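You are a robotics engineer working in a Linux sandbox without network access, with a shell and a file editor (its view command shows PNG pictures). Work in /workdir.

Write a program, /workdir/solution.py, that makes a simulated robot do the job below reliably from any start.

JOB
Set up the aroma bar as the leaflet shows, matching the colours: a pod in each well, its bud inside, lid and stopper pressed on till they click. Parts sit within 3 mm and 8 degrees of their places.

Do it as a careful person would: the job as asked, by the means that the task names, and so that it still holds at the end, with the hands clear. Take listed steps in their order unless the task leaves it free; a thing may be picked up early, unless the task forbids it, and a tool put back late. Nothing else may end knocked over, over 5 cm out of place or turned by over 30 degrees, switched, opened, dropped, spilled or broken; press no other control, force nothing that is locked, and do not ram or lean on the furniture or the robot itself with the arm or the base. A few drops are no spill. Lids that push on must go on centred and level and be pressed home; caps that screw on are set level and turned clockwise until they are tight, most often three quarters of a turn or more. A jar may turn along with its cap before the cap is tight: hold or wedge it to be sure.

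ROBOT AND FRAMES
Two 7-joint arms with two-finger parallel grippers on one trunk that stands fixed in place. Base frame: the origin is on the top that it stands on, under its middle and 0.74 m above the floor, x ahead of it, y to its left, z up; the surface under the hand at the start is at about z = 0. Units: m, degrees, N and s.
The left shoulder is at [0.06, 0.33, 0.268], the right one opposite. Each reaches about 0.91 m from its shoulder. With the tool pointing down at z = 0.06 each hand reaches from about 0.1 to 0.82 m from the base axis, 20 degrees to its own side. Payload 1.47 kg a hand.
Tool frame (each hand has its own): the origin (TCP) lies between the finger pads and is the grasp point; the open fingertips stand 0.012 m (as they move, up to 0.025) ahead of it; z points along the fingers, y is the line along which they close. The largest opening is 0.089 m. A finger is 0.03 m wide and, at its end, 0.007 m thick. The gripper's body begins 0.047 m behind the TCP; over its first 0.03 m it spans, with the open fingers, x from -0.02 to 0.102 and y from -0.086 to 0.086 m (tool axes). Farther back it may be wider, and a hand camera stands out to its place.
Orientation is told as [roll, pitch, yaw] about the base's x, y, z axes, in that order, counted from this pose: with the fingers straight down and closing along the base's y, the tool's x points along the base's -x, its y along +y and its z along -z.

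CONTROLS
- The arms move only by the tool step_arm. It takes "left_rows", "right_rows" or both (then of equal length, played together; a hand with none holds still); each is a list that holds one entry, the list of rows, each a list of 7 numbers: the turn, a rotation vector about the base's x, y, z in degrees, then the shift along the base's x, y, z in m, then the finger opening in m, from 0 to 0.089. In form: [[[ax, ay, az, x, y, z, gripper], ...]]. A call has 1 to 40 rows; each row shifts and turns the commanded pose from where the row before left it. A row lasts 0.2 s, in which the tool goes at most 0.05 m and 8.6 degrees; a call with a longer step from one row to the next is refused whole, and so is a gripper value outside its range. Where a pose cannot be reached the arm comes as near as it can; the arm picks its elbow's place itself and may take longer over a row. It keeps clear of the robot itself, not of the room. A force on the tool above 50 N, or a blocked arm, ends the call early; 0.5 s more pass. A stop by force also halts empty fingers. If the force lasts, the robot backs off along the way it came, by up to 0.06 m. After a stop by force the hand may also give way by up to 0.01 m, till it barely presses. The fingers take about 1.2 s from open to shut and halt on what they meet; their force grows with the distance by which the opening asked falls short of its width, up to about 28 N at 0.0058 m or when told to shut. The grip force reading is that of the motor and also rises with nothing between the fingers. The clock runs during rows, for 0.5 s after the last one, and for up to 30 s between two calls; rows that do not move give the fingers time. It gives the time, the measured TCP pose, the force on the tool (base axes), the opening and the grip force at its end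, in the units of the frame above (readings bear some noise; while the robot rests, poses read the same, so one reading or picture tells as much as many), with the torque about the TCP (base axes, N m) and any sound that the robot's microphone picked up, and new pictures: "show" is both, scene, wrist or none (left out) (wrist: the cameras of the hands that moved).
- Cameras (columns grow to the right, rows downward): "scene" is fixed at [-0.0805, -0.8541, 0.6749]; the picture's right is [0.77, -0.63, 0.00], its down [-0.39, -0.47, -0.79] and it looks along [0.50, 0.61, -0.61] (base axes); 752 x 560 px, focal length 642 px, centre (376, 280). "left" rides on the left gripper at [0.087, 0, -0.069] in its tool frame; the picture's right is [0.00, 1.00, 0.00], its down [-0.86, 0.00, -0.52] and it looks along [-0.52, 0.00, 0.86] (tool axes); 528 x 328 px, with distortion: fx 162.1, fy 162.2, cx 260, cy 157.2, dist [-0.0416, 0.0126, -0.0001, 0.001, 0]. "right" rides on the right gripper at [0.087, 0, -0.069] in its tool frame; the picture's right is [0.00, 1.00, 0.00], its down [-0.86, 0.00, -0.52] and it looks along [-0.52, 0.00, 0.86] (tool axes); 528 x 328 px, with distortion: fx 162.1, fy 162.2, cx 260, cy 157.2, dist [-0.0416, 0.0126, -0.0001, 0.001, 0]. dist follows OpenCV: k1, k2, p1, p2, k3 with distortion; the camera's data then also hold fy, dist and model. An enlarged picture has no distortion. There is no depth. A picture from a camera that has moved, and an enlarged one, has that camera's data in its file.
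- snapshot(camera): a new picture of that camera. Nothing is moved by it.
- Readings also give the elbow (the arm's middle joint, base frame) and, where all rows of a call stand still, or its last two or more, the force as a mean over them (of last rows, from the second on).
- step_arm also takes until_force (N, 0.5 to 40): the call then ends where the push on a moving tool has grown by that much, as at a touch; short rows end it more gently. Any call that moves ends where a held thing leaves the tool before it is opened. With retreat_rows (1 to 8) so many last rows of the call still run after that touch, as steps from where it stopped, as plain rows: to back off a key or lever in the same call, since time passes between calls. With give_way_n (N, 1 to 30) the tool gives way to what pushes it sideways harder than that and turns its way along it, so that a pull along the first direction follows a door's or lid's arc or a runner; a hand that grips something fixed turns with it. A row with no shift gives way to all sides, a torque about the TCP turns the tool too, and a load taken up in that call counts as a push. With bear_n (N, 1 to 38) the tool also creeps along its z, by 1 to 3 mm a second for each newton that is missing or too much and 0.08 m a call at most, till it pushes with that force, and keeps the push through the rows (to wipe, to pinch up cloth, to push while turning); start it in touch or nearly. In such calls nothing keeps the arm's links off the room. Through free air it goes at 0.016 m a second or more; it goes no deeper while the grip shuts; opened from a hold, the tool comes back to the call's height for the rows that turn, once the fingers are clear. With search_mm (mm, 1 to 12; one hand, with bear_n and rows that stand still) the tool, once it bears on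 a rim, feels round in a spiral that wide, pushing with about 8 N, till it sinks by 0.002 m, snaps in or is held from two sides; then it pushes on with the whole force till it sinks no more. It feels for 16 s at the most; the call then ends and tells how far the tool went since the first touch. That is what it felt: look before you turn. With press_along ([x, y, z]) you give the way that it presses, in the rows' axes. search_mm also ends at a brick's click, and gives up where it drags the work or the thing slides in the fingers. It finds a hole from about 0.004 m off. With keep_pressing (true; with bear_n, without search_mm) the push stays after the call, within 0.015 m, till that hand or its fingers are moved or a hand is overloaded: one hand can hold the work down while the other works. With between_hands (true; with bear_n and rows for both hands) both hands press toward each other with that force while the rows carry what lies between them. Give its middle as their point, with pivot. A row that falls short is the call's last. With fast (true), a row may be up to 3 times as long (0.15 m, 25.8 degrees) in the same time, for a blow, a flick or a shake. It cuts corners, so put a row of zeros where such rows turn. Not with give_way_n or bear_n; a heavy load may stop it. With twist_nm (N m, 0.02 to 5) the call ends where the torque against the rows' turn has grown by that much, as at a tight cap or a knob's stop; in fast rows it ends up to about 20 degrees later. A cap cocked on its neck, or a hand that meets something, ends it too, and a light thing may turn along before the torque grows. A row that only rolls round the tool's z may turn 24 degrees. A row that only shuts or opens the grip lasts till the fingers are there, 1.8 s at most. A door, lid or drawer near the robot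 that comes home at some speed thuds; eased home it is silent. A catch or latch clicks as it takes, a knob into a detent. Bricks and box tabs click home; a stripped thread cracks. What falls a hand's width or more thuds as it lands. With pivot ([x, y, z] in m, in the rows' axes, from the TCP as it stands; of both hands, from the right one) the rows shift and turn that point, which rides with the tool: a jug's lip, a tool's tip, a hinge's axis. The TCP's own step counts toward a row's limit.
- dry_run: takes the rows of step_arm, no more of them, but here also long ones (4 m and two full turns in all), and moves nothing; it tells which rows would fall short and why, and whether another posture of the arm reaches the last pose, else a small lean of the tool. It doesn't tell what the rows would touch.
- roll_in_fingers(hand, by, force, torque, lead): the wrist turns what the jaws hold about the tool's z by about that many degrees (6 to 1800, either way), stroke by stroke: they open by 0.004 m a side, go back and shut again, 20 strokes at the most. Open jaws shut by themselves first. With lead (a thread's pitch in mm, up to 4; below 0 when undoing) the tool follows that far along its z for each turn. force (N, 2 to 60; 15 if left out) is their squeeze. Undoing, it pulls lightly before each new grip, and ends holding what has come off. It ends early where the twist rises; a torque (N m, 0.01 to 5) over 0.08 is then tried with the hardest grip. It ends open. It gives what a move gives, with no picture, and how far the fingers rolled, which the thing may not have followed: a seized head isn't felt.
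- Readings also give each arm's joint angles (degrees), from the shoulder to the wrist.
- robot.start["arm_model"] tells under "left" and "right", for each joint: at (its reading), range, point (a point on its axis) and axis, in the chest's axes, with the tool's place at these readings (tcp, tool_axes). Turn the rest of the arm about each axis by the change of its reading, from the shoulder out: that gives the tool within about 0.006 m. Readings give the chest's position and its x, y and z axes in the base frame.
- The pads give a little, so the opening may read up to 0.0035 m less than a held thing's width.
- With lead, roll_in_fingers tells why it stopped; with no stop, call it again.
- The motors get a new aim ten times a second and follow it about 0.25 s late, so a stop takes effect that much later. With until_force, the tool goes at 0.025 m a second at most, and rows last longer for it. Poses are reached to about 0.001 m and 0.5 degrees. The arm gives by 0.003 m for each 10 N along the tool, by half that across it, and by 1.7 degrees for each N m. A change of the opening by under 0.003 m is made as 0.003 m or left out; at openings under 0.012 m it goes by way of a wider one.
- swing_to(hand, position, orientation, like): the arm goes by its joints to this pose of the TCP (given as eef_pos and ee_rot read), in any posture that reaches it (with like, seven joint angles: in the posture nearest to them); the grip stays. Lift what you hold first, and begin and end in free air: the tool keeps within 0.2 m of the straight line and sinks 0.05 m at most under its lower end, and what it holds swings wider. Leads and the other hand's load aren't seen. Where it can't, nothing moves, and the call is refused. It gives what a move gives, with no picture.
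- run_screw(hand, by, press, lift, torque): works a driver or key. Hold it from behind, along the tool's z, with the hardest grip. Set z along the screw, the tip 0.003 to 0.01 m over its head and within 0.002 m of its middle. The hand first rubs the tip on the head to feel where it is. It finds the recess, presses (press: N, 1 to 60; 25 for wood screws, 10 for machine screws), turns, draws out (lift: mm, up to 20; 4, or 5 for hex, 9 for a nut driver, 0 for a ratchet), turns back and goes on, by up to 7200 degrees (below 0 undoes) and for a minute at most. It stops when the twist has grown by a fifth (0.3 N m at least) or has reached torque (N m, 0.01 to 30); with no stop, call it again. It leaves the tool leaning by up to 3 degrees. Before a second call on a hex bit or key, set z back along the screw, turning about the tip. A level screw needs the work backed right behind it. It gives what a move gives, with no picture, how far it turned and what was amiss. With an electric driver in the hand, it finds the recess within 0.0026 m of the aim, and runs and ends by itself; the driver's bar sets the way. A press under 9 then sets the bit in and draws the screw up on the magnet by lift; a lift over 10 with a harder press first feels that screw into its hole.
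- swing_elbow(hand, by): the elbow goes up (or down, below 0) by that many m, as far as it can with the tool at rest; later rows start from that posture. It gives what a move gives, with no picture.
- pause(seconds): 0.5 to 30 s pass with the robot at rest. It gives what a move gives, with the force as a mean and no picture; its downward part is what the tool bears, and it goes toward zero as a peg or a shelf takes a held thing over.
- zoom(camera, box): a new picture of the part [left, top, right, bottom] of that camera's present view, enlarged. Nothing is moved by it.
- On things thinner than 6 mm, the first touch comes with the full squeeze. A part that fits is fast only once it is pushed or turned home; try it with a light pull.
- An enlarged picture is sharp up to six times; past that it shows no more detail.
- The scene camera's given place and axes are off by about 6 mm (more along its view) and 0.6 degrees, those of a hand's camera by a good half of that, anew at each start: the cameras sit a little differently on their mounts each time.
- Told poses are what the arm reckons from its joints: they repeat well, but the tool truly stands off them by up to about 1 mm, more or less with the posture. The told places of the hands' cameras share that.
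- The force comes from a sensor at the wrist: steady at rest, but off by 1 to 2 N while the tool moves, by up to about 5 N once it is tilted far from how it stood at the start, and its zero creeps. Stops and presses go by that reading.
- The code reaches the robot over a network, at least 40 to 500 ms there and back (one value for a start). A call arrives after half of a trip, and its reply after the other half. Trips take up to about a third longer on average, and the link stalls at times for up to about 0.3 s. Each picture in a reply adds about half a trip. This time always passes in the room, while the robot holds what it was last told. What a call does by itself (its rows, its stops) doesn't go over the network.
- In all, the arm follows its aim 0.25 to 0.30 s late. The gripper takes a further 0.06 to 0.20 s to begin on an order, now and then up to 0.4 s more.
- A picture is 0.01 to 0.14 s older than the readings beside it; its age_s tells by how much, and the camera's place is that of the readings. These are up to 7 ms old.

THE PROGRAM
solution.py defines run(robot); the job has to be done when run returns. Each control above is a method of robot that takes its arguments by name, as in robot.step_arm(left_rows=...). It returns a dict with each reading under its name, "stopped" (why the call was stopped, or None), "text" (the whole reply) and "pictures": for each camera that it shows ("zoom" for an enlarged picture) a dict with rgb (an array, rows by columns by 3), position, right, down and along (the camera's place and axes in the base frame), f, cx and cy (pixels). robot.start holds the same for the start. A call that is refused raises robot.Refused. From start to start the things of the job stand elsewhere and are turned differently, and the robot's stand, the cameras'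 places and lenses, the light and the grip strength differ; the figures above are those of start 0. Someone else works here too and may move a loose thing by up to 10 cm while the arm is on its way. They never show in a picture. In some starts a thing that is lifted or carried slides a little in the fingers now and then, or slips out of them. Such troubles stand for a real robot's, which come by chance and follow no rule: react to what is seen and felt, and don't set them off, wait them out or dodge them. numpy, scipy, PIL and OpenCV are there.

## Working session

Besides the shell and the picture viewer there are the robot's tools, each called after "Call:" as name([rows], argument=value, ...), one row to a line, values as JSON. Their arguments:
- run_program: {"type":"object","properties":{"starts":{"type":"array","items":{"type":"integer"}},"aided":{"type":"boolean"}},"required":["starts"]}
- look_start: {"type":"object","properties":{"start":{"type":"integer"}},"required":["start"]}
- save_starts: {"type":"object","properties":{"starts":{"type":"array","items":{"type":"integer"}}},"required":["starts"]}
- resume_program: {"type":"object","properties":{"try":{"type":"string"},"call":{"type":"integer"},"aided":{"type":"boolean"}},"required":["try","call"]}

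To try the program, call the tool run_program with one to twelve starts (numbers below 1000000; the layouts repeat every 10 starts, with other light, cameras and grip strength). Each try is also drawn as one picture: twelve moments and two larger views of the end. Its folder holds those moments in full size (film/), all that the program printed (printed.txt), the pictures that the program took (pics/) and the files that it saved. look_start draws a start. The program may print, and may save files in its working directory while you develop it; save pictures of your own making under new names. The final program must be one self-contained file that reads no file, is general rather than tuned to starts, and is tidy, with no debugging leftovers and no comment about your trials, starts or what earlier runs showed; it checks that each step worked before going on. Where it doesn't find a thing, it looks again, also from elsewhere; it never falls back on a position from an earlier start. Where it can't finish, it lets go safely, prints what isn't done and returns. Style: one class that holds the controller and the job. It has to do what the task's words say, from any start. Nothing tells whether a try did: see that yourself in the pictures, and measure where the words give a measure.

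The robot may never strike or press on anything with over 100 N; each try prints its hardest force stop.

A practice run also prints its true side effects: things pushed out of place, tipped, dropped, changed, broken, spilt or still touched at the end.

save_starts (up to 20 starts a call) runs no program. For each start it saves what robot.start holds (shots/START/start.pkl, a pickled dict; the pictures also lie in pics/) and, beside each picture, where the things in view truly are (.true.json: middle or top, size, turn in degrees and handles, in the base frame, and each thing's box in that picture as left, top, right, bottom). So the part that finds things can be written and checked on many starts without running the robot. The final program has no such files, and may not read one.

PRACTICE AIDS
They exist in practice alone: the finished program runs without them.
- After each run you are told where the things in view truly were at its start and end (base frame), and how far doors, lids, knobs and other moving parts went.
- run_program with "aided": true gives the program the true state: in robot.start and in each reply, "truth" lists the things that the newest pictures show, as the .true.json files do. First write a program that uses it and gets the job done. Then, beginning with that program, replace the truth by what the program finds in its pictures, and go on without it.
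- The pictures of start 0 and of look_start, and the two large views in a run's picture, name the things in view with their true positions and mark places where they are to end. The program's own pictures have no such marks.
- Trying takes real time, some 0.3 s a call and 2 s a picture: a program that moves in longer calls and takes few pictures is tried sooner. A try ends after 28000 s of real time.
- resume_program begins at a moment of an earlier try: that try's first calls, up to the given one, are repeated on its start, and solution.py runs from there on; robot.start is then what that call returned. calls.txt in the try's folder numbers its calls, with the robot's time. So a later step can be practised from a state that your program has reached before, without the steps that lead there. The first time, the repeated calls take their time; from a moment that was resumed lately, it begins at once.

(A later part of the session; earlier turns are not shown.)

Call:
run_program(starts=[0,10,20], aided=true)

```text
start 0: the program ran to its end; ended at 283 s after 129 calls; force stops 0; side effects: none; picture: runs/026_start0/film.png
truly, at the start (base frame, m): aroma plinth middle [0.259, -0.128, 0.014], turned -50.0 degrees; sample bud middle [0.463, -0.154, 0.014], turned -7.0 degrees; aroma pod middle [0.579, 0.163, 0.024], turned 42.0 degrees; sample bud middle [0.457, -0.04, 0.014], turned 5.0 degrees; aroma pod middle [0.483, 0.161, 0.024], turned 82.0 degrees; sample bud middle [0.46, -0.097, 0.014], turned 17.0 degrees; pod lid middle [0.259, -0.542, 0.007], turned 14.0 degrees; pod stopper middle [0.28, -0.424, 0.011], turned 68.0 degrees; pod lid middle [0.322, -0.348, 0.007], turned 71.0 degrees; pod stopper middle [0.483, -0.553, 0.011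], turned 145.0 degrees; pod lid middle [0.449, -0.453, 0.007], turned -104.0 degrees; pod stopper middle [0.446, -0.234, 0.011], turned 177.0 degrees; stopper block middle [0.455, -0.315, 0.008], turned -90.0 degrees; leaflet middle [0.641, -0.158, 0.133], turned -93.0 degrees; sample dish middle [0.459, -0.097, 0.006], turned -87.0 degrees; flower tin middle [0.69, 0.21, 0.023], turned -118.0 degrees
truly, at the end (base frame, m): aroma plinth middle [0.259, -0.128, 0.014], turned -50.0 degrees; sample bud middle [0.463, -0.154, 0.014], turned -7.0 degrees; aroma pod middle [0.579, 0.163, 0.024], turned 42.0 degrees; sample bud middle [0.457, -0.04, 0.014], turned 5.0 degrees; aroma pod middle [0.454, 0.228, 0.024], turned 84.0 degrees; sample bud middle [0.444, 0.361, 0.01], turned -139.0 degrees; pod lid middle [0.259, -0.542, 0.007], turned 14.0 degrees; pod stopper middle [0.28, -0.424, 0.011], turned 68.0 degrees; pod lid middle [0.322, -0.348, 0.007], turned 71.0 degrees; pod stopper middle [0.483, -0.553, 0.011], turned 145.0 degrees; pod lid middle [0.449, -0.453, 0.007], turned -104.0 degrees; pod stopper middle [0.446, -0.234, 0.011], turned 177.0 degrees; flower tin middle [0.67, 0.31, 0.023], turned -125.0 degrees; flower tin middle [0.69, 0.21, 0.023], turned -118.0 degrees; stopper block middle [0.455, -0.315, 0.008], turned -90.0 degrees; sample dish middle [0.459, -0.097, 0.006], turned -87.0 degrees
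ABORT AssertionError('stopped in row 11 (left hand): the held thing left the tool; the commanded pose is n

start 10: the program ran to its end; ended at 234 s after 106 calls; force stops 0; side effects: aroma pod purple is still touched; picture: runs/026_start10/film.png
truly, at the start (base frame, m): aroma plinth middle [0.259, -0.128, 0.014], turned -50.0 degrees; aroma pod middle [0.189, 0.075, 0.024], turned -90.0 degrees; sample bud middle [0.463, -0.155, 0.014], turned -7.0 degrees; aroma pod middle [0.579, 0.162, 0.024], turned 42.0 degrees; sample bud middle [0.457, -0.041, 0.014], turned 5.0 degrees; aroma pod middle [0.483, 0.161, 0.024], turned 82.0 degrees; sample bud middle [0.46, -0.097, 0.014], turned 17.0 degrees; pod lid middle [0.259, -0.542, 0.007], turned 14.0 degrees; pod stopper middle [0.28, -0.424, 0.011], turned 68.0 degrees; pod lid middle [0.322, -0.348, 0.007], turned 71.0 degrees; pod stopper middle [0.483, -0.553, 0.011], turned 145.0 degrees; pod lid middle [0.449, -0.453, 0.007], turned -104.0 degrees; pod stopper middle [0.446, -0.235, 0.011], turned 177.0 degrees; stopper block middle [0.455, -0.315, 0.008], turned -90.0 degrees; sample dish middle [0.459, -0.098, 0.006], turned -87.0 degrees; leaflet middle [0.641, -0.158, 0.133], turned -93.0 degrees
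truly, at the end (base frame, m): aroma plinth middle [0.259, -0.128, 0.014], turned -50.0 degrees; aroma pod middle [0.189, 0.075, 0.024], turned -90.0 degrees; sample bud middle [0.463, -0.155, 0.014], turned -7.0 degrees; aroma pod middle [0.579, 0.162, 0.024], turned 42.0 degrees; sample bud middle [0.457, -0.041, 0.014], turned 5.0 degrees; aroma pod middle [0.45, 0.258, 0.024], turned 73.0 degrees; sample bud middle [0.45, 0.374, 0.01], turned -143.0 degrees; pod lid middle [0.259, -0.542, 0.007], turned 14.0 degrees; pod stopper middle [0.28, -0.424, 0.011], turned 68.0 degrees; pod lid middle [0.322, -0.348, 0.007], turned 71.0 degrees; pod stopper middle [0.483, -0.553, 0.011], turned 145.0 degrees; pod lid middle [0.449, -0.453, 0.007], turned -104.0 degrees; pod stopper middle [0.446, -0.235, 0.011], turned 177.0 degrees; flower tin middle [0.67, 0.31, 0.023], turned -125.0 degrees; flower tin middle [0.69, 0.21, 0.023], turned -118.0 degrees; stopper block middle [0.455, -0.315, 0.008], turned -90.0 degrees
ABORT AssertionError('blocked')

start 20: the program ran to its end; ended at 1048 s after 469 calls; force stops 0; side effects: aroma bud purple on the floor; picture: runs/026_start20/film.png
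truly, at the start (base frame, m): aroma plinth middle [0.259, -0.128, 0.014], turned -50.0 degrees; aroma pod middle [0.189, 0.075, 0.024], turned -90.0 degrees; sample bud middle [0.463, -0.155, 0.014], turned -7.0 degrees; aroma pod middle [0.579, 0.162, 0.024], turned 42.0 degrees; sample bud middle [0.457, -0.041, 0.014], turned 5.0 degrees; aroma pod middle [0.483, 0.161, 0.024], turned 82.0 degrees; sample bud middle [0.46, -0.097, 0.014], turned 17.0 degrees; pod lid middle [0.259, -0.542, 0.007], turned 14.0 degrees; pod stopper middle [0.28, -0.424, 0.011], turned 68.0 degrees; pod lid middle [0.322, -0.348, 0.007], turned 71.0 degrees; pod stopper middle [0.483, -0.553, 0.011], turned 145.0 degrees; pod lid middle [0.449, -0.453, 0.007], turned -104.0 degrees; pod stopper middle [0.446, -0.235, 0.011], turned 177.0 degrees; sample dish middle [0.459, -0.098, 0.006], turned -87.0 degrees; leaflet middle [0.641, -0.158, 0.133], turned -93.0 degrees; flower tin middle [0.69, 0.21, 0.023], turned -118.0 degrees
truly, at the end (base frame, m): aroma plinth middle [0.259, -0.128, 0.014], turned -50.0 degrees; aroma pod middle [0.189, 0.075, 0.024], turned -90.0 degrees; sample bud middle [0.463, -0.155, 0.014], turned -7.0 degrees; aroma pod middle [0.579, 0.162, 0.024], turned 42.0 degrees; sample bud middle [0.457, -0.041, 0.014], turned 5.0 degrees; aroma pod middle [0.45, 0.27, 0.024], turned 75.0 degrees; pod lid middle [0.259, -0.542, 0.007], turned 14.0 degrees; pod stopper middle [0.28, -0.424, 0.011], turned 68.0 degrees; pod lid middle [0.322, -0.348, 0.007], turned 71.0 degrees; pod stopper middle [0.483, -0.553, 0.011], turned 145.0 degrees; pod lid middle [0.449, -0.453, 0.007], turned -104.0 degrees; pod stopper middle [0.446, -0.235, 0.011], turned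 177.0 degrees; flower tin middle [0.67, 0.31, 0.023], turned -125.0 degrees; flower tin middle [0.69, 0.21, 0.023], turned -118.0 degrees; stopper block middle [0.455, -0.315, 0.008], turned -90.0 degrees; sample dish middle [0.459, -0.098, 0.006], turned -87.0 degrees
ABORT AssertionError('lost')
```

```bash
cd /workdir; cat runs/026_*/log.txt | grep DROP | cut -d']' -f2- | awk '{n[$2]++; if($4>0.0285||$4<0.02){b[$2]++; print}} END{for(k in n) print k,n[k],b[k]}' ; for f in runs/026_*/log.txt; do grep -v DROP $f | tail -2 | cut -c1-200; done
```

```text
0 8 
1 7 
2 6 
3 6 
AssertionError: stopped in row 11 (left hand): the held thing left the tool; the commanded pose is now the measured one

AssertionError: blocked

AssertionError: lost
```

```bash
cd /workdir && for f in runs/026_*/log.txt; do echo $f; grep "^\[\|^  \[" $f | cut -c1-260; done; tail -8 runs/026_start20/calls.txt
```

```text
runs/026_start0/log.txt
[22 43s] DROP 0 z 0.026 0 [-1.0, 2.0] gf 1.5 (0, 0) from 0.056
[47 98s] DROP 1 z 0.026 60 [1.0, 1.0] gf 1.0 (61, 0) from 0.056
[72 154s] DROP 2 z 0.026 180 [1.0, 3.0] gf 1.8 (120, 1) from 0.049
[97 208s] DROP 3 z 0.026 120 [2.0, 1.0] gf 1.5 (116, 0) from 0.052
[122 260s] DROP 0 z 0.026 120 [0.0, -6.0] gf 2.0 (60, 0) from 0.055
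  [129] STOP stopped in row 11 (left hand): the held thing left the tool; the commanded pose is now the measured  [([0.4493, 0.2776, 0.0867], 0.0448, 0.1), ([0.4052, -0.407, 0.2742], 0.0888, 0.1)]
runs/026_start10/log.txt
[22 42s] DROP 0 z 0.026 60 [-4.0, 4.0] gf 1.8 (0, 0) from 0.056
[47 95s] DROP 1 z 0.026 120 [3.0, 0.0] gf 1.8 (120, 0) from 0.057
[72 152s] DROP 2 z 0.026 120 [2.0, -5.0] gf 1.9 (120, 0) from 0.049
[97 206s] DROP 3 z 0.026 60 [3.0, -1.0] gf 2.2 (64, 0) from 0.053
runs/026_start20/log.txt
[22 44s] DROP 0 z 0.026 120 [-3.0, 4.0] gf 1.3 (0, 0) from 0.055
[47 100s] DROP 1 z 0.026 60 [0.0, 1.0] gf 1.7 (60, 0) from 0.057
[72 157s] DROP 2 z 0.026 180 [-3.0, 1.0] gf 1.6 (59, 0) from 0.049
[97 215s] DROP 3 z 0.026 120 [4.0, -1.0] gf 1.3 (116, 0) from 0.053
[122 270s] DROP 0 z 0.026 60 [3.0, 2.0] gf 2.1 (180, 0) from 0.056
[147 324s] DROP 1 z 0.026 180 [-3.0, 0.0] gf 2.9 (170, 0) from 0.056
[172 383s] DROP 2 z 0.026 0 [2.0, 4.0] gf 1.9 (0, 0) from 0.049
[197 438s] DROP 3 z 0.026 60 [3.0, -1.0] gf 3.1 (65, 1) from 0.052
[222 494s] DROP 0 z 0.026 60 [-4.0, -1.0] gf 1.3 (60, -1) from 0.055
[247 547s] DROP 1 z 0.026 60 [3.0, 1.0] gf 2.1 (60, 0) from 0.056
[272 602s] DROP 2 z 0.026 120 [3.0, -2.0] gf 1.3 (120, 0) from 0.049
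[297 660s] DROP 3 z 0.026 0 [-1.0, 1.0] gf 1.9 (30, 0) from 0.053
[322 718s] DROP 0 z 0.026 0 [3.0, 0.0] gf 1.9 (120, 0) from 0.056
[347 773s] DROP 1 z 0.026 180 [3.0, -1.0] gf 1.8 (170, 0) from 0.056
[372 829s] DROP 2 z 0.026 60 [3.0, 2.0] gf 1.7 (60, 0) from 0.049
[397 886s] DROP 3 z 0.026 120 [1.0, -3.0] gf 1.4 (116, 0) from 0.052
[422 941s] DROP 0 z 0.026 120 [0.0, 2.0] gf 1.6 (120, 0) from 0.056
[447 996s] DROP 1 z 0.026 60 [2.0, -2.0] gf 2.5 (61, 1) from 0.056
  [466] STOP stopped in row 4 (left hand): the held thing left the tool; the commanded pose is now the measured o [([0.4515, 0.3776, 0.1191], 0.02, 0.1), ([0.3571, -0.2942, 0.3546], 0.0888, 0.1)]
  [467] heard thud, thud [[-0.2, 1.1, -1.4], [0.0, 0.1, 0.2]]
462 1032.4 s step_arm
463 1035.8 s swing_to
464 1040.3 s step_arm
465 1041.8 s step_arm
466 1043.3 s step_arm
467 1044.4 s step_arm
468 1046.8 s swing_to
469 1047.2 s snapshot
```

View /workdir/runs/026_start20/film.png

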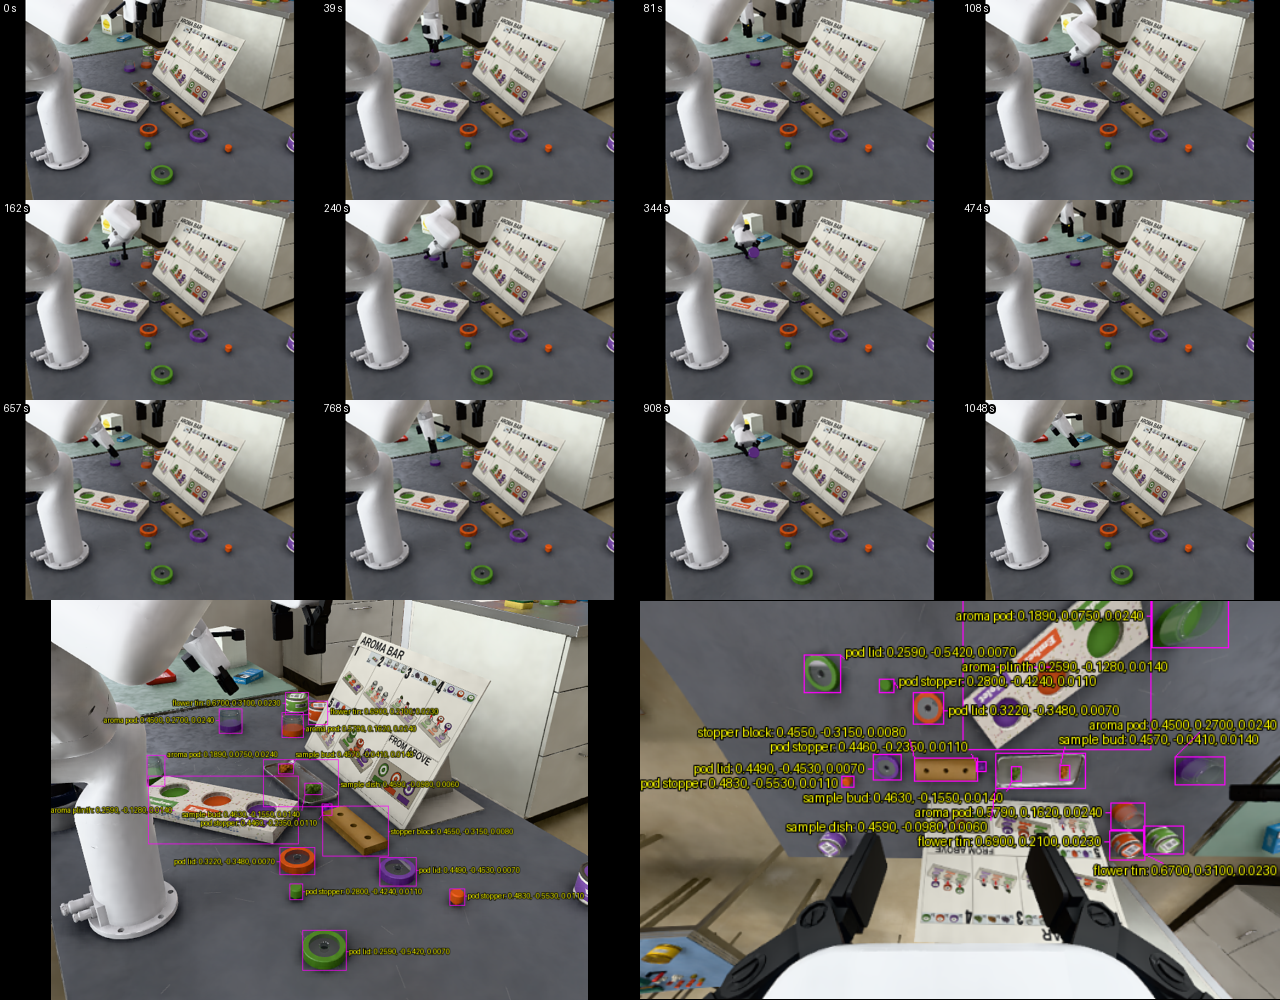

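```bash
cd /workdir && wc -l core.py dbg.py && sed -n 1,420p core.py
```

```text
 1465 core.py
  108 dbg.py
 1573 total
"""Sets up the aroma bar: pods into the wells, then buds, lids and stoppers, colour by colour.

Everything is found in the hand cameras' pictures. Each part is looked at, moved and looked at
again until it is seen in its place; lids and stoppers must also have been heard to click.
Units: m, degrees, N. A part's pose is its middle and its axis of symmetry.
"""
import re
from contextlib import suppress
from itertools import combinations, product
from types import SimpleNamespace as Record

import cv2
import numpy as np
from scipy.ndimage import gaussian_filter
from scipy.spatial.transform import Rotation

HANDS = {"left": 1, "right": -1}
UP = np.array([0.0, 0.0, 1.0])
TOOL_DOWN = np.diag([-1.0, 1.0, -1.0])
YAWS = np.arange(0.0, 360.0, 15.0)
FULL_OPENING = 0.089
FINGER_HALF_WIDTH = 0.015
HIGH = 0.38
JOINT_SPREAD = np.array([20] * 6 + [50])  # how far postures may differ and still count as alike
TABLE = np.array([(0.4, 0.0), (0.5, 0.7)])  # middle and half sizes of the area that is searched
# Poses for looking the table over: bearing from the shoulder, reach and pitch.
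LOOKOUTS = ((-80, 0.36, 0), (-50, 0.46, 0), (-22, 0.32, 0), (-12, 0.56, 10), (15, 0.52, 5), (32, 0.32, 0), (70, 0.42, 0))

# The plinth: where each colour's well lies along it, and the heights of its top and of a pod's rim.
WELLS = {"green": -0.095, "orange": 0.0, "violet": 0.095}
WELL_Y, LABEL_Y, LABEL_HALF = 0.012, -0.040, (0.036, 0.012)
PLINTH_TOP, POD_RIM = 0.028, 0.066
BUD_ROOM = 0.0595  # a bud that is seen to reach higher would be squashed by the lid

# Half sizes of the flat things; the leaflet's half width, the length of its face and its lean.
SLABS = {"plinth": (0.150, 0.058, 0.014), "block": (0.070, 0.025, 0.008), "dish": (0.100, 0.040, 0.0055)}
DISH_FLOOR = 0.004
LEAFLET_HALF, LEAFLET_FACE, LEAFLET_LEAN = 0.21, 0.297, 27.0

# The parts, in the leaflet's order. outline: (radius, height) profiles of the coloured pieces;
# wall: the stretch of the axis where the pads can hold; tilt and seat: the axis's angle from the
# vertical and the middle's height when in place; reach: how far the fingertips may then stand
# below the middle.
KINDS = {
    "pod": Record(radius=0.028, half=0.024, wall=(-0.022, 0.016), tilt=0, seat=0.042, reach=0.008,
                  outline=[[(0.0265, -0.024), (0.028, -0.0225), (0.028, -0.009)]]),
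    "bud": Record(radius=0.010, half=0.018, wall=(-0.010, 0.010), tilt=90, seat=0.043, reach=0.006,
                  outline=[[(0.003, -0.018), (0.008, -0.011), (0.008, 0.011), (0.003, 0.018)]]),
    "lid": Record(radius=0.029, half=0.007, wall=(-0.007, 0.0055), tilt=0, seat=0.067, reach=0.005,
                  outline=[[(0.029, -0.007), (0.029, 0.0055), (0.0275, 0.007)]]),
    "stopper": Record(radius=0.010, half=0.0105, wall=(-0.0035, 0.0085), tilt=0, seat=0.0775, reach=0.003,
                      outline=[[(0.010, -0.0035), (0.010, 0.0085), (0.008, 0.0105)],
                               [(0.0045, -0.0105), (0.0055, -0.009), (0.0055, -0.0035)]]),
}
POD_GLASS, POD_BORE = [(0.028, -0.009), (0.028, 0.017), (0.026, 0.024)], 0.0225
LID_WINDOW, LID_UNDERSIDE = 0.0205, -0.001
CLICKING = ("lid", "stopper")

# Hue, its half width and the weight of the saturation for each colour layer of a picture.
HUES = {"green": (98, 28, 0.9), "orange": (12, 17, 0.8), "violet": (268, 36, 1.0), "wood": (37, 11, 0.8),
        "green bud": (84, 24, 0.9), "orange bud": (27, 9, 0.7), "violet bud": (278, 34, 1.0)}
# How far to each side of an expected outline its edge is sought, round by round.
SPANS = (0.006, 0.004, 0.002, 0.0015)


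class AromaBar:
    """The controller and the job."""

    def __init__(self, robot):
        self.robot = robot
        self.troubles = (RuntimeError, robot.Refused)
        self.state = dict(robot.start)
        self.arms, self.lenses = {}, {}
        for hand in HANDS:
            arm = {key: np.array(value, float) for key, value in robot.start["arm_model"][hand].items()}
            for key in ("point", "tcp"):
                arm[key] = arm[key] + robot.start["chest position"]
            self.arms[hand] = Record(**arm)
            picture = robot.start["pictures"][hand]
            tcp, frame = self.tool_pose(hand)
            self.lenses[hand] = Record(
                place=frame.T @ (picture["position"] - tcp), axes=frame.T @ self.picture_axes(picture),
                f=picture["f"], middle=np.array([picture["cx"], picture["cy"]]),
                size=np.array(picture["rgb"].shape[1::-1]), radial=picture.get("dist", (0, 0))[:2])
        self.mount_error = {hand: np.zeros(6) for hand in HANDS}
        self.gains = {hand: np.ones(3, np.float32) for hand in HANDS}
        self.calibrated = set()
        self.aim = {hand: self.tool_pose(hand)[0] for hand in HANDS}
        self.opening = {hand: FULL_OPENING for hand in HANDS}
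        self.hand = None
        self.held = None
        self.clicked = False
        self.shunned = {hand: [] for hand in HANDS}
        self.flats = {}
        self.clutter = []
        self.table = None
        self.parts = [Record(kind=kind, colour=colour, shape=shape, name=f"{colour} {kind}",
                             layer=f"{colour} bud" if kind == "bud" else colour, pose=None, placed=False, missed_at=[])
                      for kind, shape in KINDS.items() for colour in WELLS]

    # ---------------------------------------------------------------- geometry

    @staticmethod
    def turn(axis, degrees):
        """Rotation matrix (or a stack of them) about a unit axis."""
        return Rotation.from_rotvec(np.multiply.outer(np.radians(degrees), axis)).as_matrix()

    @staticmethod
    def unit(vector):
        return vector / np.maximum(np.linalg.norm(vector, axis=-1, keepdims=True), 1e-12)

    @staticmethod
    def tilt_of(axis):
        return np.degrees(np.arccos(np.clip(axis[..., 2], -1, 1)))

    @staticmethod
    def heading_of(vector):
        return np.degrees(np.arctan2(vector[..., 1], vector[..., 0]))

    @staticmethod
    def tip_length(opening):
        """How far the fingertips stand ahead of the TCP; the linkage swings them along an arc."""
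        return np.sqrt(0.0547 ** 2 - (0.035 - (FULL_OPENING - opening) / 2) ** 2) - 0.030

    @staticmethod
    def rings(profile, count=40):
        """Points of the circles (radius, height) about the z axis."""
        angle = np.linspace(0, 2 * np.pi, count, endpoint=False)
        return np.vstack([np.c_[r * np.cos(angle), r * np.sin(angle), np.full(count, z)] for r, z in profile])

    def frame_of(self, axis):
        """A frame whose z is this axis and whose y is level."""
        return self.turn(UP, self.heading_of(axis)) @ self.turn([0, 1, 0], self.tilt_of(axis))

    def tool_frame(self, yaw, pitch=0.0):
        """The tool pointing down, pitched about its closing line (above 0 lifts the camera)."""
        return self.turn(UP, yaw) @ TOOL_DOWN @ self.turn([0, 1, 0], pitch)

    def rest_height(self, part, axis):
        """Height of a part's middle over what it lies on."""
        shape = part.shape
        if part.kind in CLICKING:
            profile = sum(shape.outline, [])
        else:
            profile = [(shape.radius, -shape.half), (shape.radius, shape.half)]
        return max(r * np.hypot(*axis[:2]) - z * axis[2] for r, z in profile)

    def on_flat(self, name, local):
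        """A point given in the frame of the plinth, dish, block or leaflet, in the base frame."""
        x, y, yaw = self.flats[name]
        return self.turn(UP, yaw) @ np.asarray(local, float) + [x, y, 0]

    def in_flat(self, name, point):
        x, y, yaw = self.flats[name]
        return (point - [x, y, 0]) @ self.turn(UP, yaw)

    def seat_of(self, part):
        """The pose that a part is to end in."""
        centre = self.on_flat("plinth", [WELLS[part.colour], WELL_Y, part.shape.seat])
        lengthwise = self.turn(UP, self.flats["plinth"][2])[:, 0]
        return Record(centre=centre, axis=lengthwise if part.shape.tilt else UP)

    # ---------------------------------------------------------------- the arms and the room

    def chain(self, hand, joints):
        """Points and axes of the joints, TCP and tool frame for each row of joint angles."""
        arm = self.arms[hand]
        frame, shift = np.tile(np.eye(3), (len(joints), 1, 1)), np.zeros((len(joints), 3))
        points, axes = [], []
        for point, axis, angles in zip(arm.point, arm.axis, (joints - arm.at).T):
            points.append(frame @ point + shift)
            axes.append(frame @ axis)
            frame = frame @ self.turn(axis, angles)
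            shift = points[-1] - frame @ point
        return np.stack(points, 1), np.stack(axes, 1), frame @ arm.tcp + shift, frame @ arm.tool_axes.T

    def postures(self, hand, tcps, frames):
        """Elbow-up joint angles for tool poses, and how awkward each is (infinite: out of reach)."""
        arm = self.arms[hand]
        joints = np.tile([0.0, 0.0, 0.0, 115.0, 0.0, 65.0, 0.0], (len(tcps), 1))
        joints[:, 0] = self.heading_of(tcps - 0.25 * frames[:, :, 2] - arm.point[0]) * arm.axis[0, 2]
        free = [0, 1, 3, 4, 5]
        for _ in range(16):
            points, axes, tcp, frame = self.chain(hand, joints)
            along = frame[:, :, 2]
            slopes = np.concatenate([np.cross(axes, tcp[:, None] - points),
                                     0.3 * np.cross(axes, along[:, None])], 2)[:, free]
            miss = np.concatenate([tcps - tcp, 0.3 * (frames[:, :, 2] - along)], 1)
            if np.abs(miss).max() < 1e-4:
                break
            step = np.linalg.solve(slopes @ slopes.transpose(0, 2, 1) + 1e-4 * np.eye(5),
                                   slopes @ miss[..., None])[..., 0]
            joints[:, free] += np.degrees(step / np.maximum(1, np.abs(step).max(1, keepdims=True) / 0.35))
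        now, wanted = frame[:, :, 0], frames[:, :, 0]
        joints[:, 6] = np.degrees(np.arctan2((np.cross(now, wanted) * axes[:, 6]).sum(1), (now * wanted).sum(1)))
        room = np.minimum(joints - arm.range[:, 0], arm.range[:, 1] - joints).min(1) - 3
        room = np.minimum(room, np.minimum(joints[:, 3] - 45, joints[:, 5] - 12))
        reached = (np.linalg.norm(miss, axis=1) < 0.001) & (room > 0)
        return joints, np.where(reached, np.maximum(0, 1 - room / 10), np.inf)

    def arm_balls(self, hand, joints):
        """Balls (middles, radii) that cover the links from the shoulder to the wrist."""
        points, axes, _, _ = self.chain(hand, joints)
        shoulder, elbow, wrist = points[:, 1], points[:, 3], points[:, 5]
        upper = self.unit(points[:, 2] - shoulder)
        fore = axes[:, 4] * np.sign(((elbow - wrist) * axes[:, 4]).sum(1, keepdims=True))
        middles = [shoulder + 0.07 * axes[:, 1] + s * upper for s in (0.0, 0.06, 0.12)]
        middles += [shoulder + s * upper for s in (0.14, 0.21, 0.28)]
        middles += [elbow + s * axes[:, 3] for s in (-0.06, 0.0, 0.06)]
        middles += [wrist + s * axes[:, 5] + t * fore for s in (-0.055, 0.0, 0.055) for t in (0.0, 0.07)]
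        middles += [wrist + s * fore for s in (0.14, 0.21)]
        return np.stack(middles, 1), np.array([0.055] * 9 + [0.048] * 8)

    def hand_balls(self, opening):
        """Balls (x, y, z, radius) in the tool frame that cover the fingers, gripper and camera."""
        tip, pad = self.tip_length(opening), opening / 2
        side = [(x, pad + 0.0035, tip - 0.0045, 0.005) for x in (-0.011, -0.004, 0.004, 0.011)]
        side += [(x, pad + 0.0035, tip - back, 0.005) for x in (-0.011, 0.011) for back in (0.012, 0.021, 0.03)]
        side += [(0, pad + 0.006, tip - back, 0.009) for back in (0.018, 0.03)]
        side += [(x, pad + 0.007, tip - 0.045, 0.011) for x in (-0.008, 0.008)]
        side += [(0, pad + 0.022, tip - 0.06, 0.016), (0, pad + 0.032, tip - 0.075, 0.016),
                 (0, 0.028, -0.07, 0.03), (0, 0.018, -0.1, 0.04)]
        body = [(0, 0, z, 0.05) for z in (-0.14, -0.18, -0.22, -0.255)]
        body += [(0, 0, -0.07, 0.03), (-0.043, 0, -0.105, 0.028), (0.06, 0, -0.105, 0.02), (0.094, 0, -0.08, 0.029)]
        return np.array(side + [(x, -y, z, r) for x, y, z, r in side] + body)

    def part_balls(self, part, pose):
        """Balls (x, y, z, radius) that cover a part."""
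        radius, half = part.shape.radius - 0.005, part.shape.half - 0.005
        middles = self.rings([(radius, -half), (radius, half)], 10) @ self.frame_of(pose.axis).T + pose.centre
        return np.c_[middles, np.full(len(middles), 0.007)]

    def solids(self, without=None):
        """The things on the table as (middle, frame, half sizes); two half sizes mean a cylinder."""
        found = [(np.append(spot, 0.024), np.eye(3), (0.036, 0.024)) for spot in self.clutter]
        for name, (_, _, yaw) in self.flats.items():
            frame = self.turn(UP, yaw)
            if name == "leaflet":
                lean = self.turn([1, 0, 0], 90 - LEAFLET_LEAN)
                middle = self.on_flat(name, lean @ [0, LEAFLET_FACE / 2, -0.05])
                found.append((middle, frame @ lean, (LEAFLET_HALF + 0.005, LEAFLET_FACE / 2 + 0.01, 0.055)))
            elif name == "dish":
                x, y, z = SLABS[name]
                found.append((self.on_flat(name, [0, 0, 0]), frame, (x, y, DISH_FLOOR)))
                for side in (-1, 1):
                    found.append((self.on_flat(name, [side * (x - 0.003), 0, z]), frame, (0.003, y, z)))
                    found.append((self.on_flat(name, [0, side * (y - 0.003), z]), frame, (x, 0.003, z)))
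            else:
                found.append((self.on_flat(name, [0, 0, SLABS[name][2]]), frame, SLABS[name]))
        for part in self.parts:
            pose = self.seat_of(part) if part.placed else part.pose
            if pose and part is not without:
                found.append((pose.centre, self.frame_of(pose.axis), (part.shape.radius, part.shape.half)))
        return found

    def robot_solids(self):
        """The trunk's foot, plate and mast, and the arms' columns."""
        level, mast = np.eye(3), self.turn([0, 1, 0], -15)
        found = [(np.array([-0.005, 0, 0.04]), level, (0.055, 0.04)),
                 (np.array([-0.02, 0, 0.088]), level, (0.095, 0.028, 0.011)),
                 (0.1 * UP + 0.4 * mast[:, 2], mast, (0.025, 0.4))]
        for arm in self.arms.values():
            x, y, _ = arm.point[0]
            found += [(np.array([x, y, 0.16]), level, (0.055, 0.16)), (np.array([x, y, 0]), level, (0.066, 0.012))]
        return found

    @staticmethod
    def distance(points, solids):
        """Distance from each point to the nearest solid, below 0 inside it."""
        nearest = np.full(points.shape[:-1], np.inf)
        for middle, frame, half in solids:
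            local = np.abs((points - middle) @ frame)
            if len(half) == 2:
                local = np.stack([np.hypot(local[..., 0], local[..., 1]), local[..., 2]], -1)
            over = local - half
            nearest = np.minimum(nearest, np.linalg.norm(np.maximum(over, 0), axis=-1) + np.minimum(over.max(-1), 0))
        return nearest

    def clearance(self, hand, joints, tcps, frames, balls, without=None):
        """The least gap between the arm, with these balls at its tool, and everything else."""
        other = next(name for name in HANDS if name != hand)
        middles, radii = self.arm_balls(other, self.joints(other)[None])
        things = self.solids(without) + [(m, np.eye(3), (r, 0.8 * r)) for m, r in zip(middles[0], radii + 0.04)]
        things.append((self.arms[other].point[0] * [1, 1, 0.5], np.eye(3), (0.1, 0.18)))
        tool = tcps[:, None] + balls[:, :3] @ frames.transpose(0, 2, 1)
        gaps = self.distance(tool, things + self.robot_solids()) - balls[:, 3]
        over_table = (tool[..., 2] - balls[:, 3])[:, balls[:, 3] > 0.01]
        links, radii = self.arm_balls(hand, joints)
        link_gaps = self.distance(links, things + self.robot_solids()[:3]) - radii
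        return np.concatenate([gaps, over_table, link_gaps, links[..., 2] - radii], 1).min(1)

    def best_choice(self, hand, stages, start=None, extra=0.0):
        """The cheapest of several ways to pass through some stages, or None.

        A stage is (TCPs, tool frames, opening, the part that may be touched), one pose a choice.
        """
        cost = np.zeros(len(stages[0][0])) + extra
        if start is None:
            start = self.joints(hand)
            cost += 0.0 if hand == self.hand else 0.6
        for tcps, frames, opening, without in stages:
            joints, strain = self.postures(hand, tcps, frames)
            gap = self.clearance(hand, joints, tcps, frames, self.hand_balls(opening), without)
            cost += strain + np.where(gap > 0, 2 * np.maximum(0, 1 - gap / 0.015), np.inf)
            cost += np.abs(joints - start).max(1) / 240
            for posture in self.shunned[hand]:
                cost += 2 * np.exp(-(np.abs((joints - posture) / JOINT_SPREAD).max(1)) ** 2)
            start = joints
            if not np.isfinite(cost).any():
                return None
        best = int(np.argmin(cost))
        return Record(hand=hand, index=best, cost=cost[best], joints=joints[best],
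                      poses=[(tcps[best], frames[best]) for tcps, frames, _, _ in stages])

    @staticmethod
    def cheapest(choices):
        return min(filter(None, choices), key=lambda choice: choice.cost, default=None)

    def safe_height(self):
        """The height above which fingers and loads pass over all but the leaflet."""
        tops = [part.shape.seat + part.shape.half for part in self.parts if part.placed]
        return max(tops + [0.05]) + 0.012

    # ---------------------------------------------------------------- moving

    def tool_pose(self, hand):
        turned = Rotation.from_euler("xyz", self.state[f"{hand}_ee_rot"], degrees=True).as_matrix()
        return np.array(self.state[f"{hand}_eef_pos"]), turned @ TOOL_DOWN

    def joints(self, hand):
        return np.array(self.state[f"{hand}_joint angles"])

    def reading(self, name):
        return np.array(self.state[f"{self.hand}_{name}"])

    def take_reply(self, reply, target):
        """Keeps a move's readings, raises if the load is lost, and tells why the move ended early."""
        self.state.update(reply)
        for sound in re.findall("snap|click|pop", str(reply.get("heard"))):
            self.clicked = sound != "pop"
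        ended = reply["stopped"] or ("out of reach" if "out of reach" in reply["text"] else "")
        self.aim[self.hand] = self.reading("eef_pos") if ended else np.array(target, float)
        if self.held and not self.holds(self.held.part):
            part, self.held = self.held.part, None
            part.pose = Record(centre=np.append(self.reading("eef_pos")[:2], part.shape.half), axis=UP)
            raise RuntimeError("it slipped out of the fingers")
        return ended

    def holds(self, part):
        if part.kind == "bud":
            return self.reading("grip_force") > 0.5 or self.reading("width") > self.opening[self.hand] + 0.0008
        return self.reading("width") > self.opening[self.hand] + 0.003

    def set_opening(self, opening):
        self.opening[self.hand] = opening = float(np.clip(opening, 0, FULL_OPENING))
        reply = self.robot.step_arm(**{f"{self.hand}_rows": [[[0, 0, 0, 0, 0, 0, opening]]]})
        self.take_reply(reply, self.aim[self.hand])

    def shift(self, target, stride=0.02, **stops):
        """Moves the tool straight to a point and tells why it ended early, if it did."""
        for _ in range(3):
            way = target - self.aim[self.hand]
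            count = int(np.clip(np.ceil(np.linalg.norm(way) / stride), 1, 40))
            rows = [[0, 0, 0, *(way / count).tolist(), self.opening[self.hand]]] * count
            ended = self.take_reply(self.robot.step_arm(**{f"{self.hand}_rows": [rows]}, **stops), target)
            if "left the tool" not in ended:
                break
        return ended

    def swing(self, tcp, frame, joints):
        orientation = Rotation.from_matrix(frame @ TOOL_DOWN).as_euler("xyz", degrees=True)
        for _ in range(3):
            reply = self.robot.swing_to(hand=self.hand, position=tcp.tolist(),
                                        orientation=orientation.tolist(), like=joints.tolist())
            ended = self.take_reply(reply, tcp)
            if "left the tool" not in ended:
                break
        if ended:
            raise RuntimeError(f"the arm was stopped on its way ({ended})")

    def load_balls(self):
        """The balls of the hand as it is now, with what it holds."""
        balls = self.hand_balls(max(self.opening[self.hand], float(self.reading("width"))))
        return np.vstack([balls, self.part_balls(self.held.part, self.held)]) if self.held else balls

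    def lifted(self, tcps, frames, balls, least=0.0):
        """The TCPs raised until all the balls are at a safe height, and by at least so much."""
        lowest = (tcps[..., 2:] + frames[..., 2, :] @ balls[:, :3].T - balls[:, 3]).min(-1)
        return tcps + np.multiply.outer(np.maximum(self.safe_height() - lowest, least), UP)

    def rise(self, least=0.0):
        tcp, frame = self.aim[self.hand], self.tool_pose(self.hand)[1]
        target = self.lifted(tcp, frame, self.load_balls(), least)
        if target[2] > tcp[2] + 0.002:
            self.shift(target)

    def leg(self, start, end):
        """Short joint swings, at an even climb, from one (TCP, frame, joints) to another; None if blocked."""
        count = int(np.ceil(max(np.linalg.norm(end[0] - start[0]) / 0.3, abs(end[2][0] - start[2][0]) / 60, 1)))
        stops = [end]
        if count > 1:
            _, _, tcps, frames = self.chain(self.hand, np.linspace(start[2], end[2], count + 1)[1:-1])
            tcps[:, 2] = np.linspace(start[0][2], end[0][2], count + 1)[1:-1]
            joints, strain = self.postures(self.hand, tcps, frames)
            if not np.isfinite(strain).all():
                return None
            stops = list(zip(tcps, frames, joints)) + stops
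        corners = [start[2]] + [stop[2] for stop in stops]
        path = np.vstack([np.linspace(a, b, int(np.abs(b - a).max() / 2.5) + 3) for a, b in zip(corners, corners[1:])])
        _, _, tcps, frames = self.chain(self.hand, path)
        balls = self.load_balls()
        gap = self.clearance(self.hand, path, tcps, frames, balls, self.held and self.held.part)
        too_low = (self.lifted(tcps, frames, balls) - tcps)[:, 2]
        clear = gap.min() > min(0.008, gap[0] - 0.003, max(gap[-1], 0) - 0.003)
        return stops if clear and too_low.max() < max(too_low[0], too_low[-1]) + 0.008 else None

    def detours(self, tcp, frame):
        """Free poses (TCP, frame, joints) above a pose or at a middling reach, to go round things."""
        foot = self.arms[self.hand].point[0] * [1, 1, 0]
        outward = (tcp - foot) * [1, 1, 0]
```

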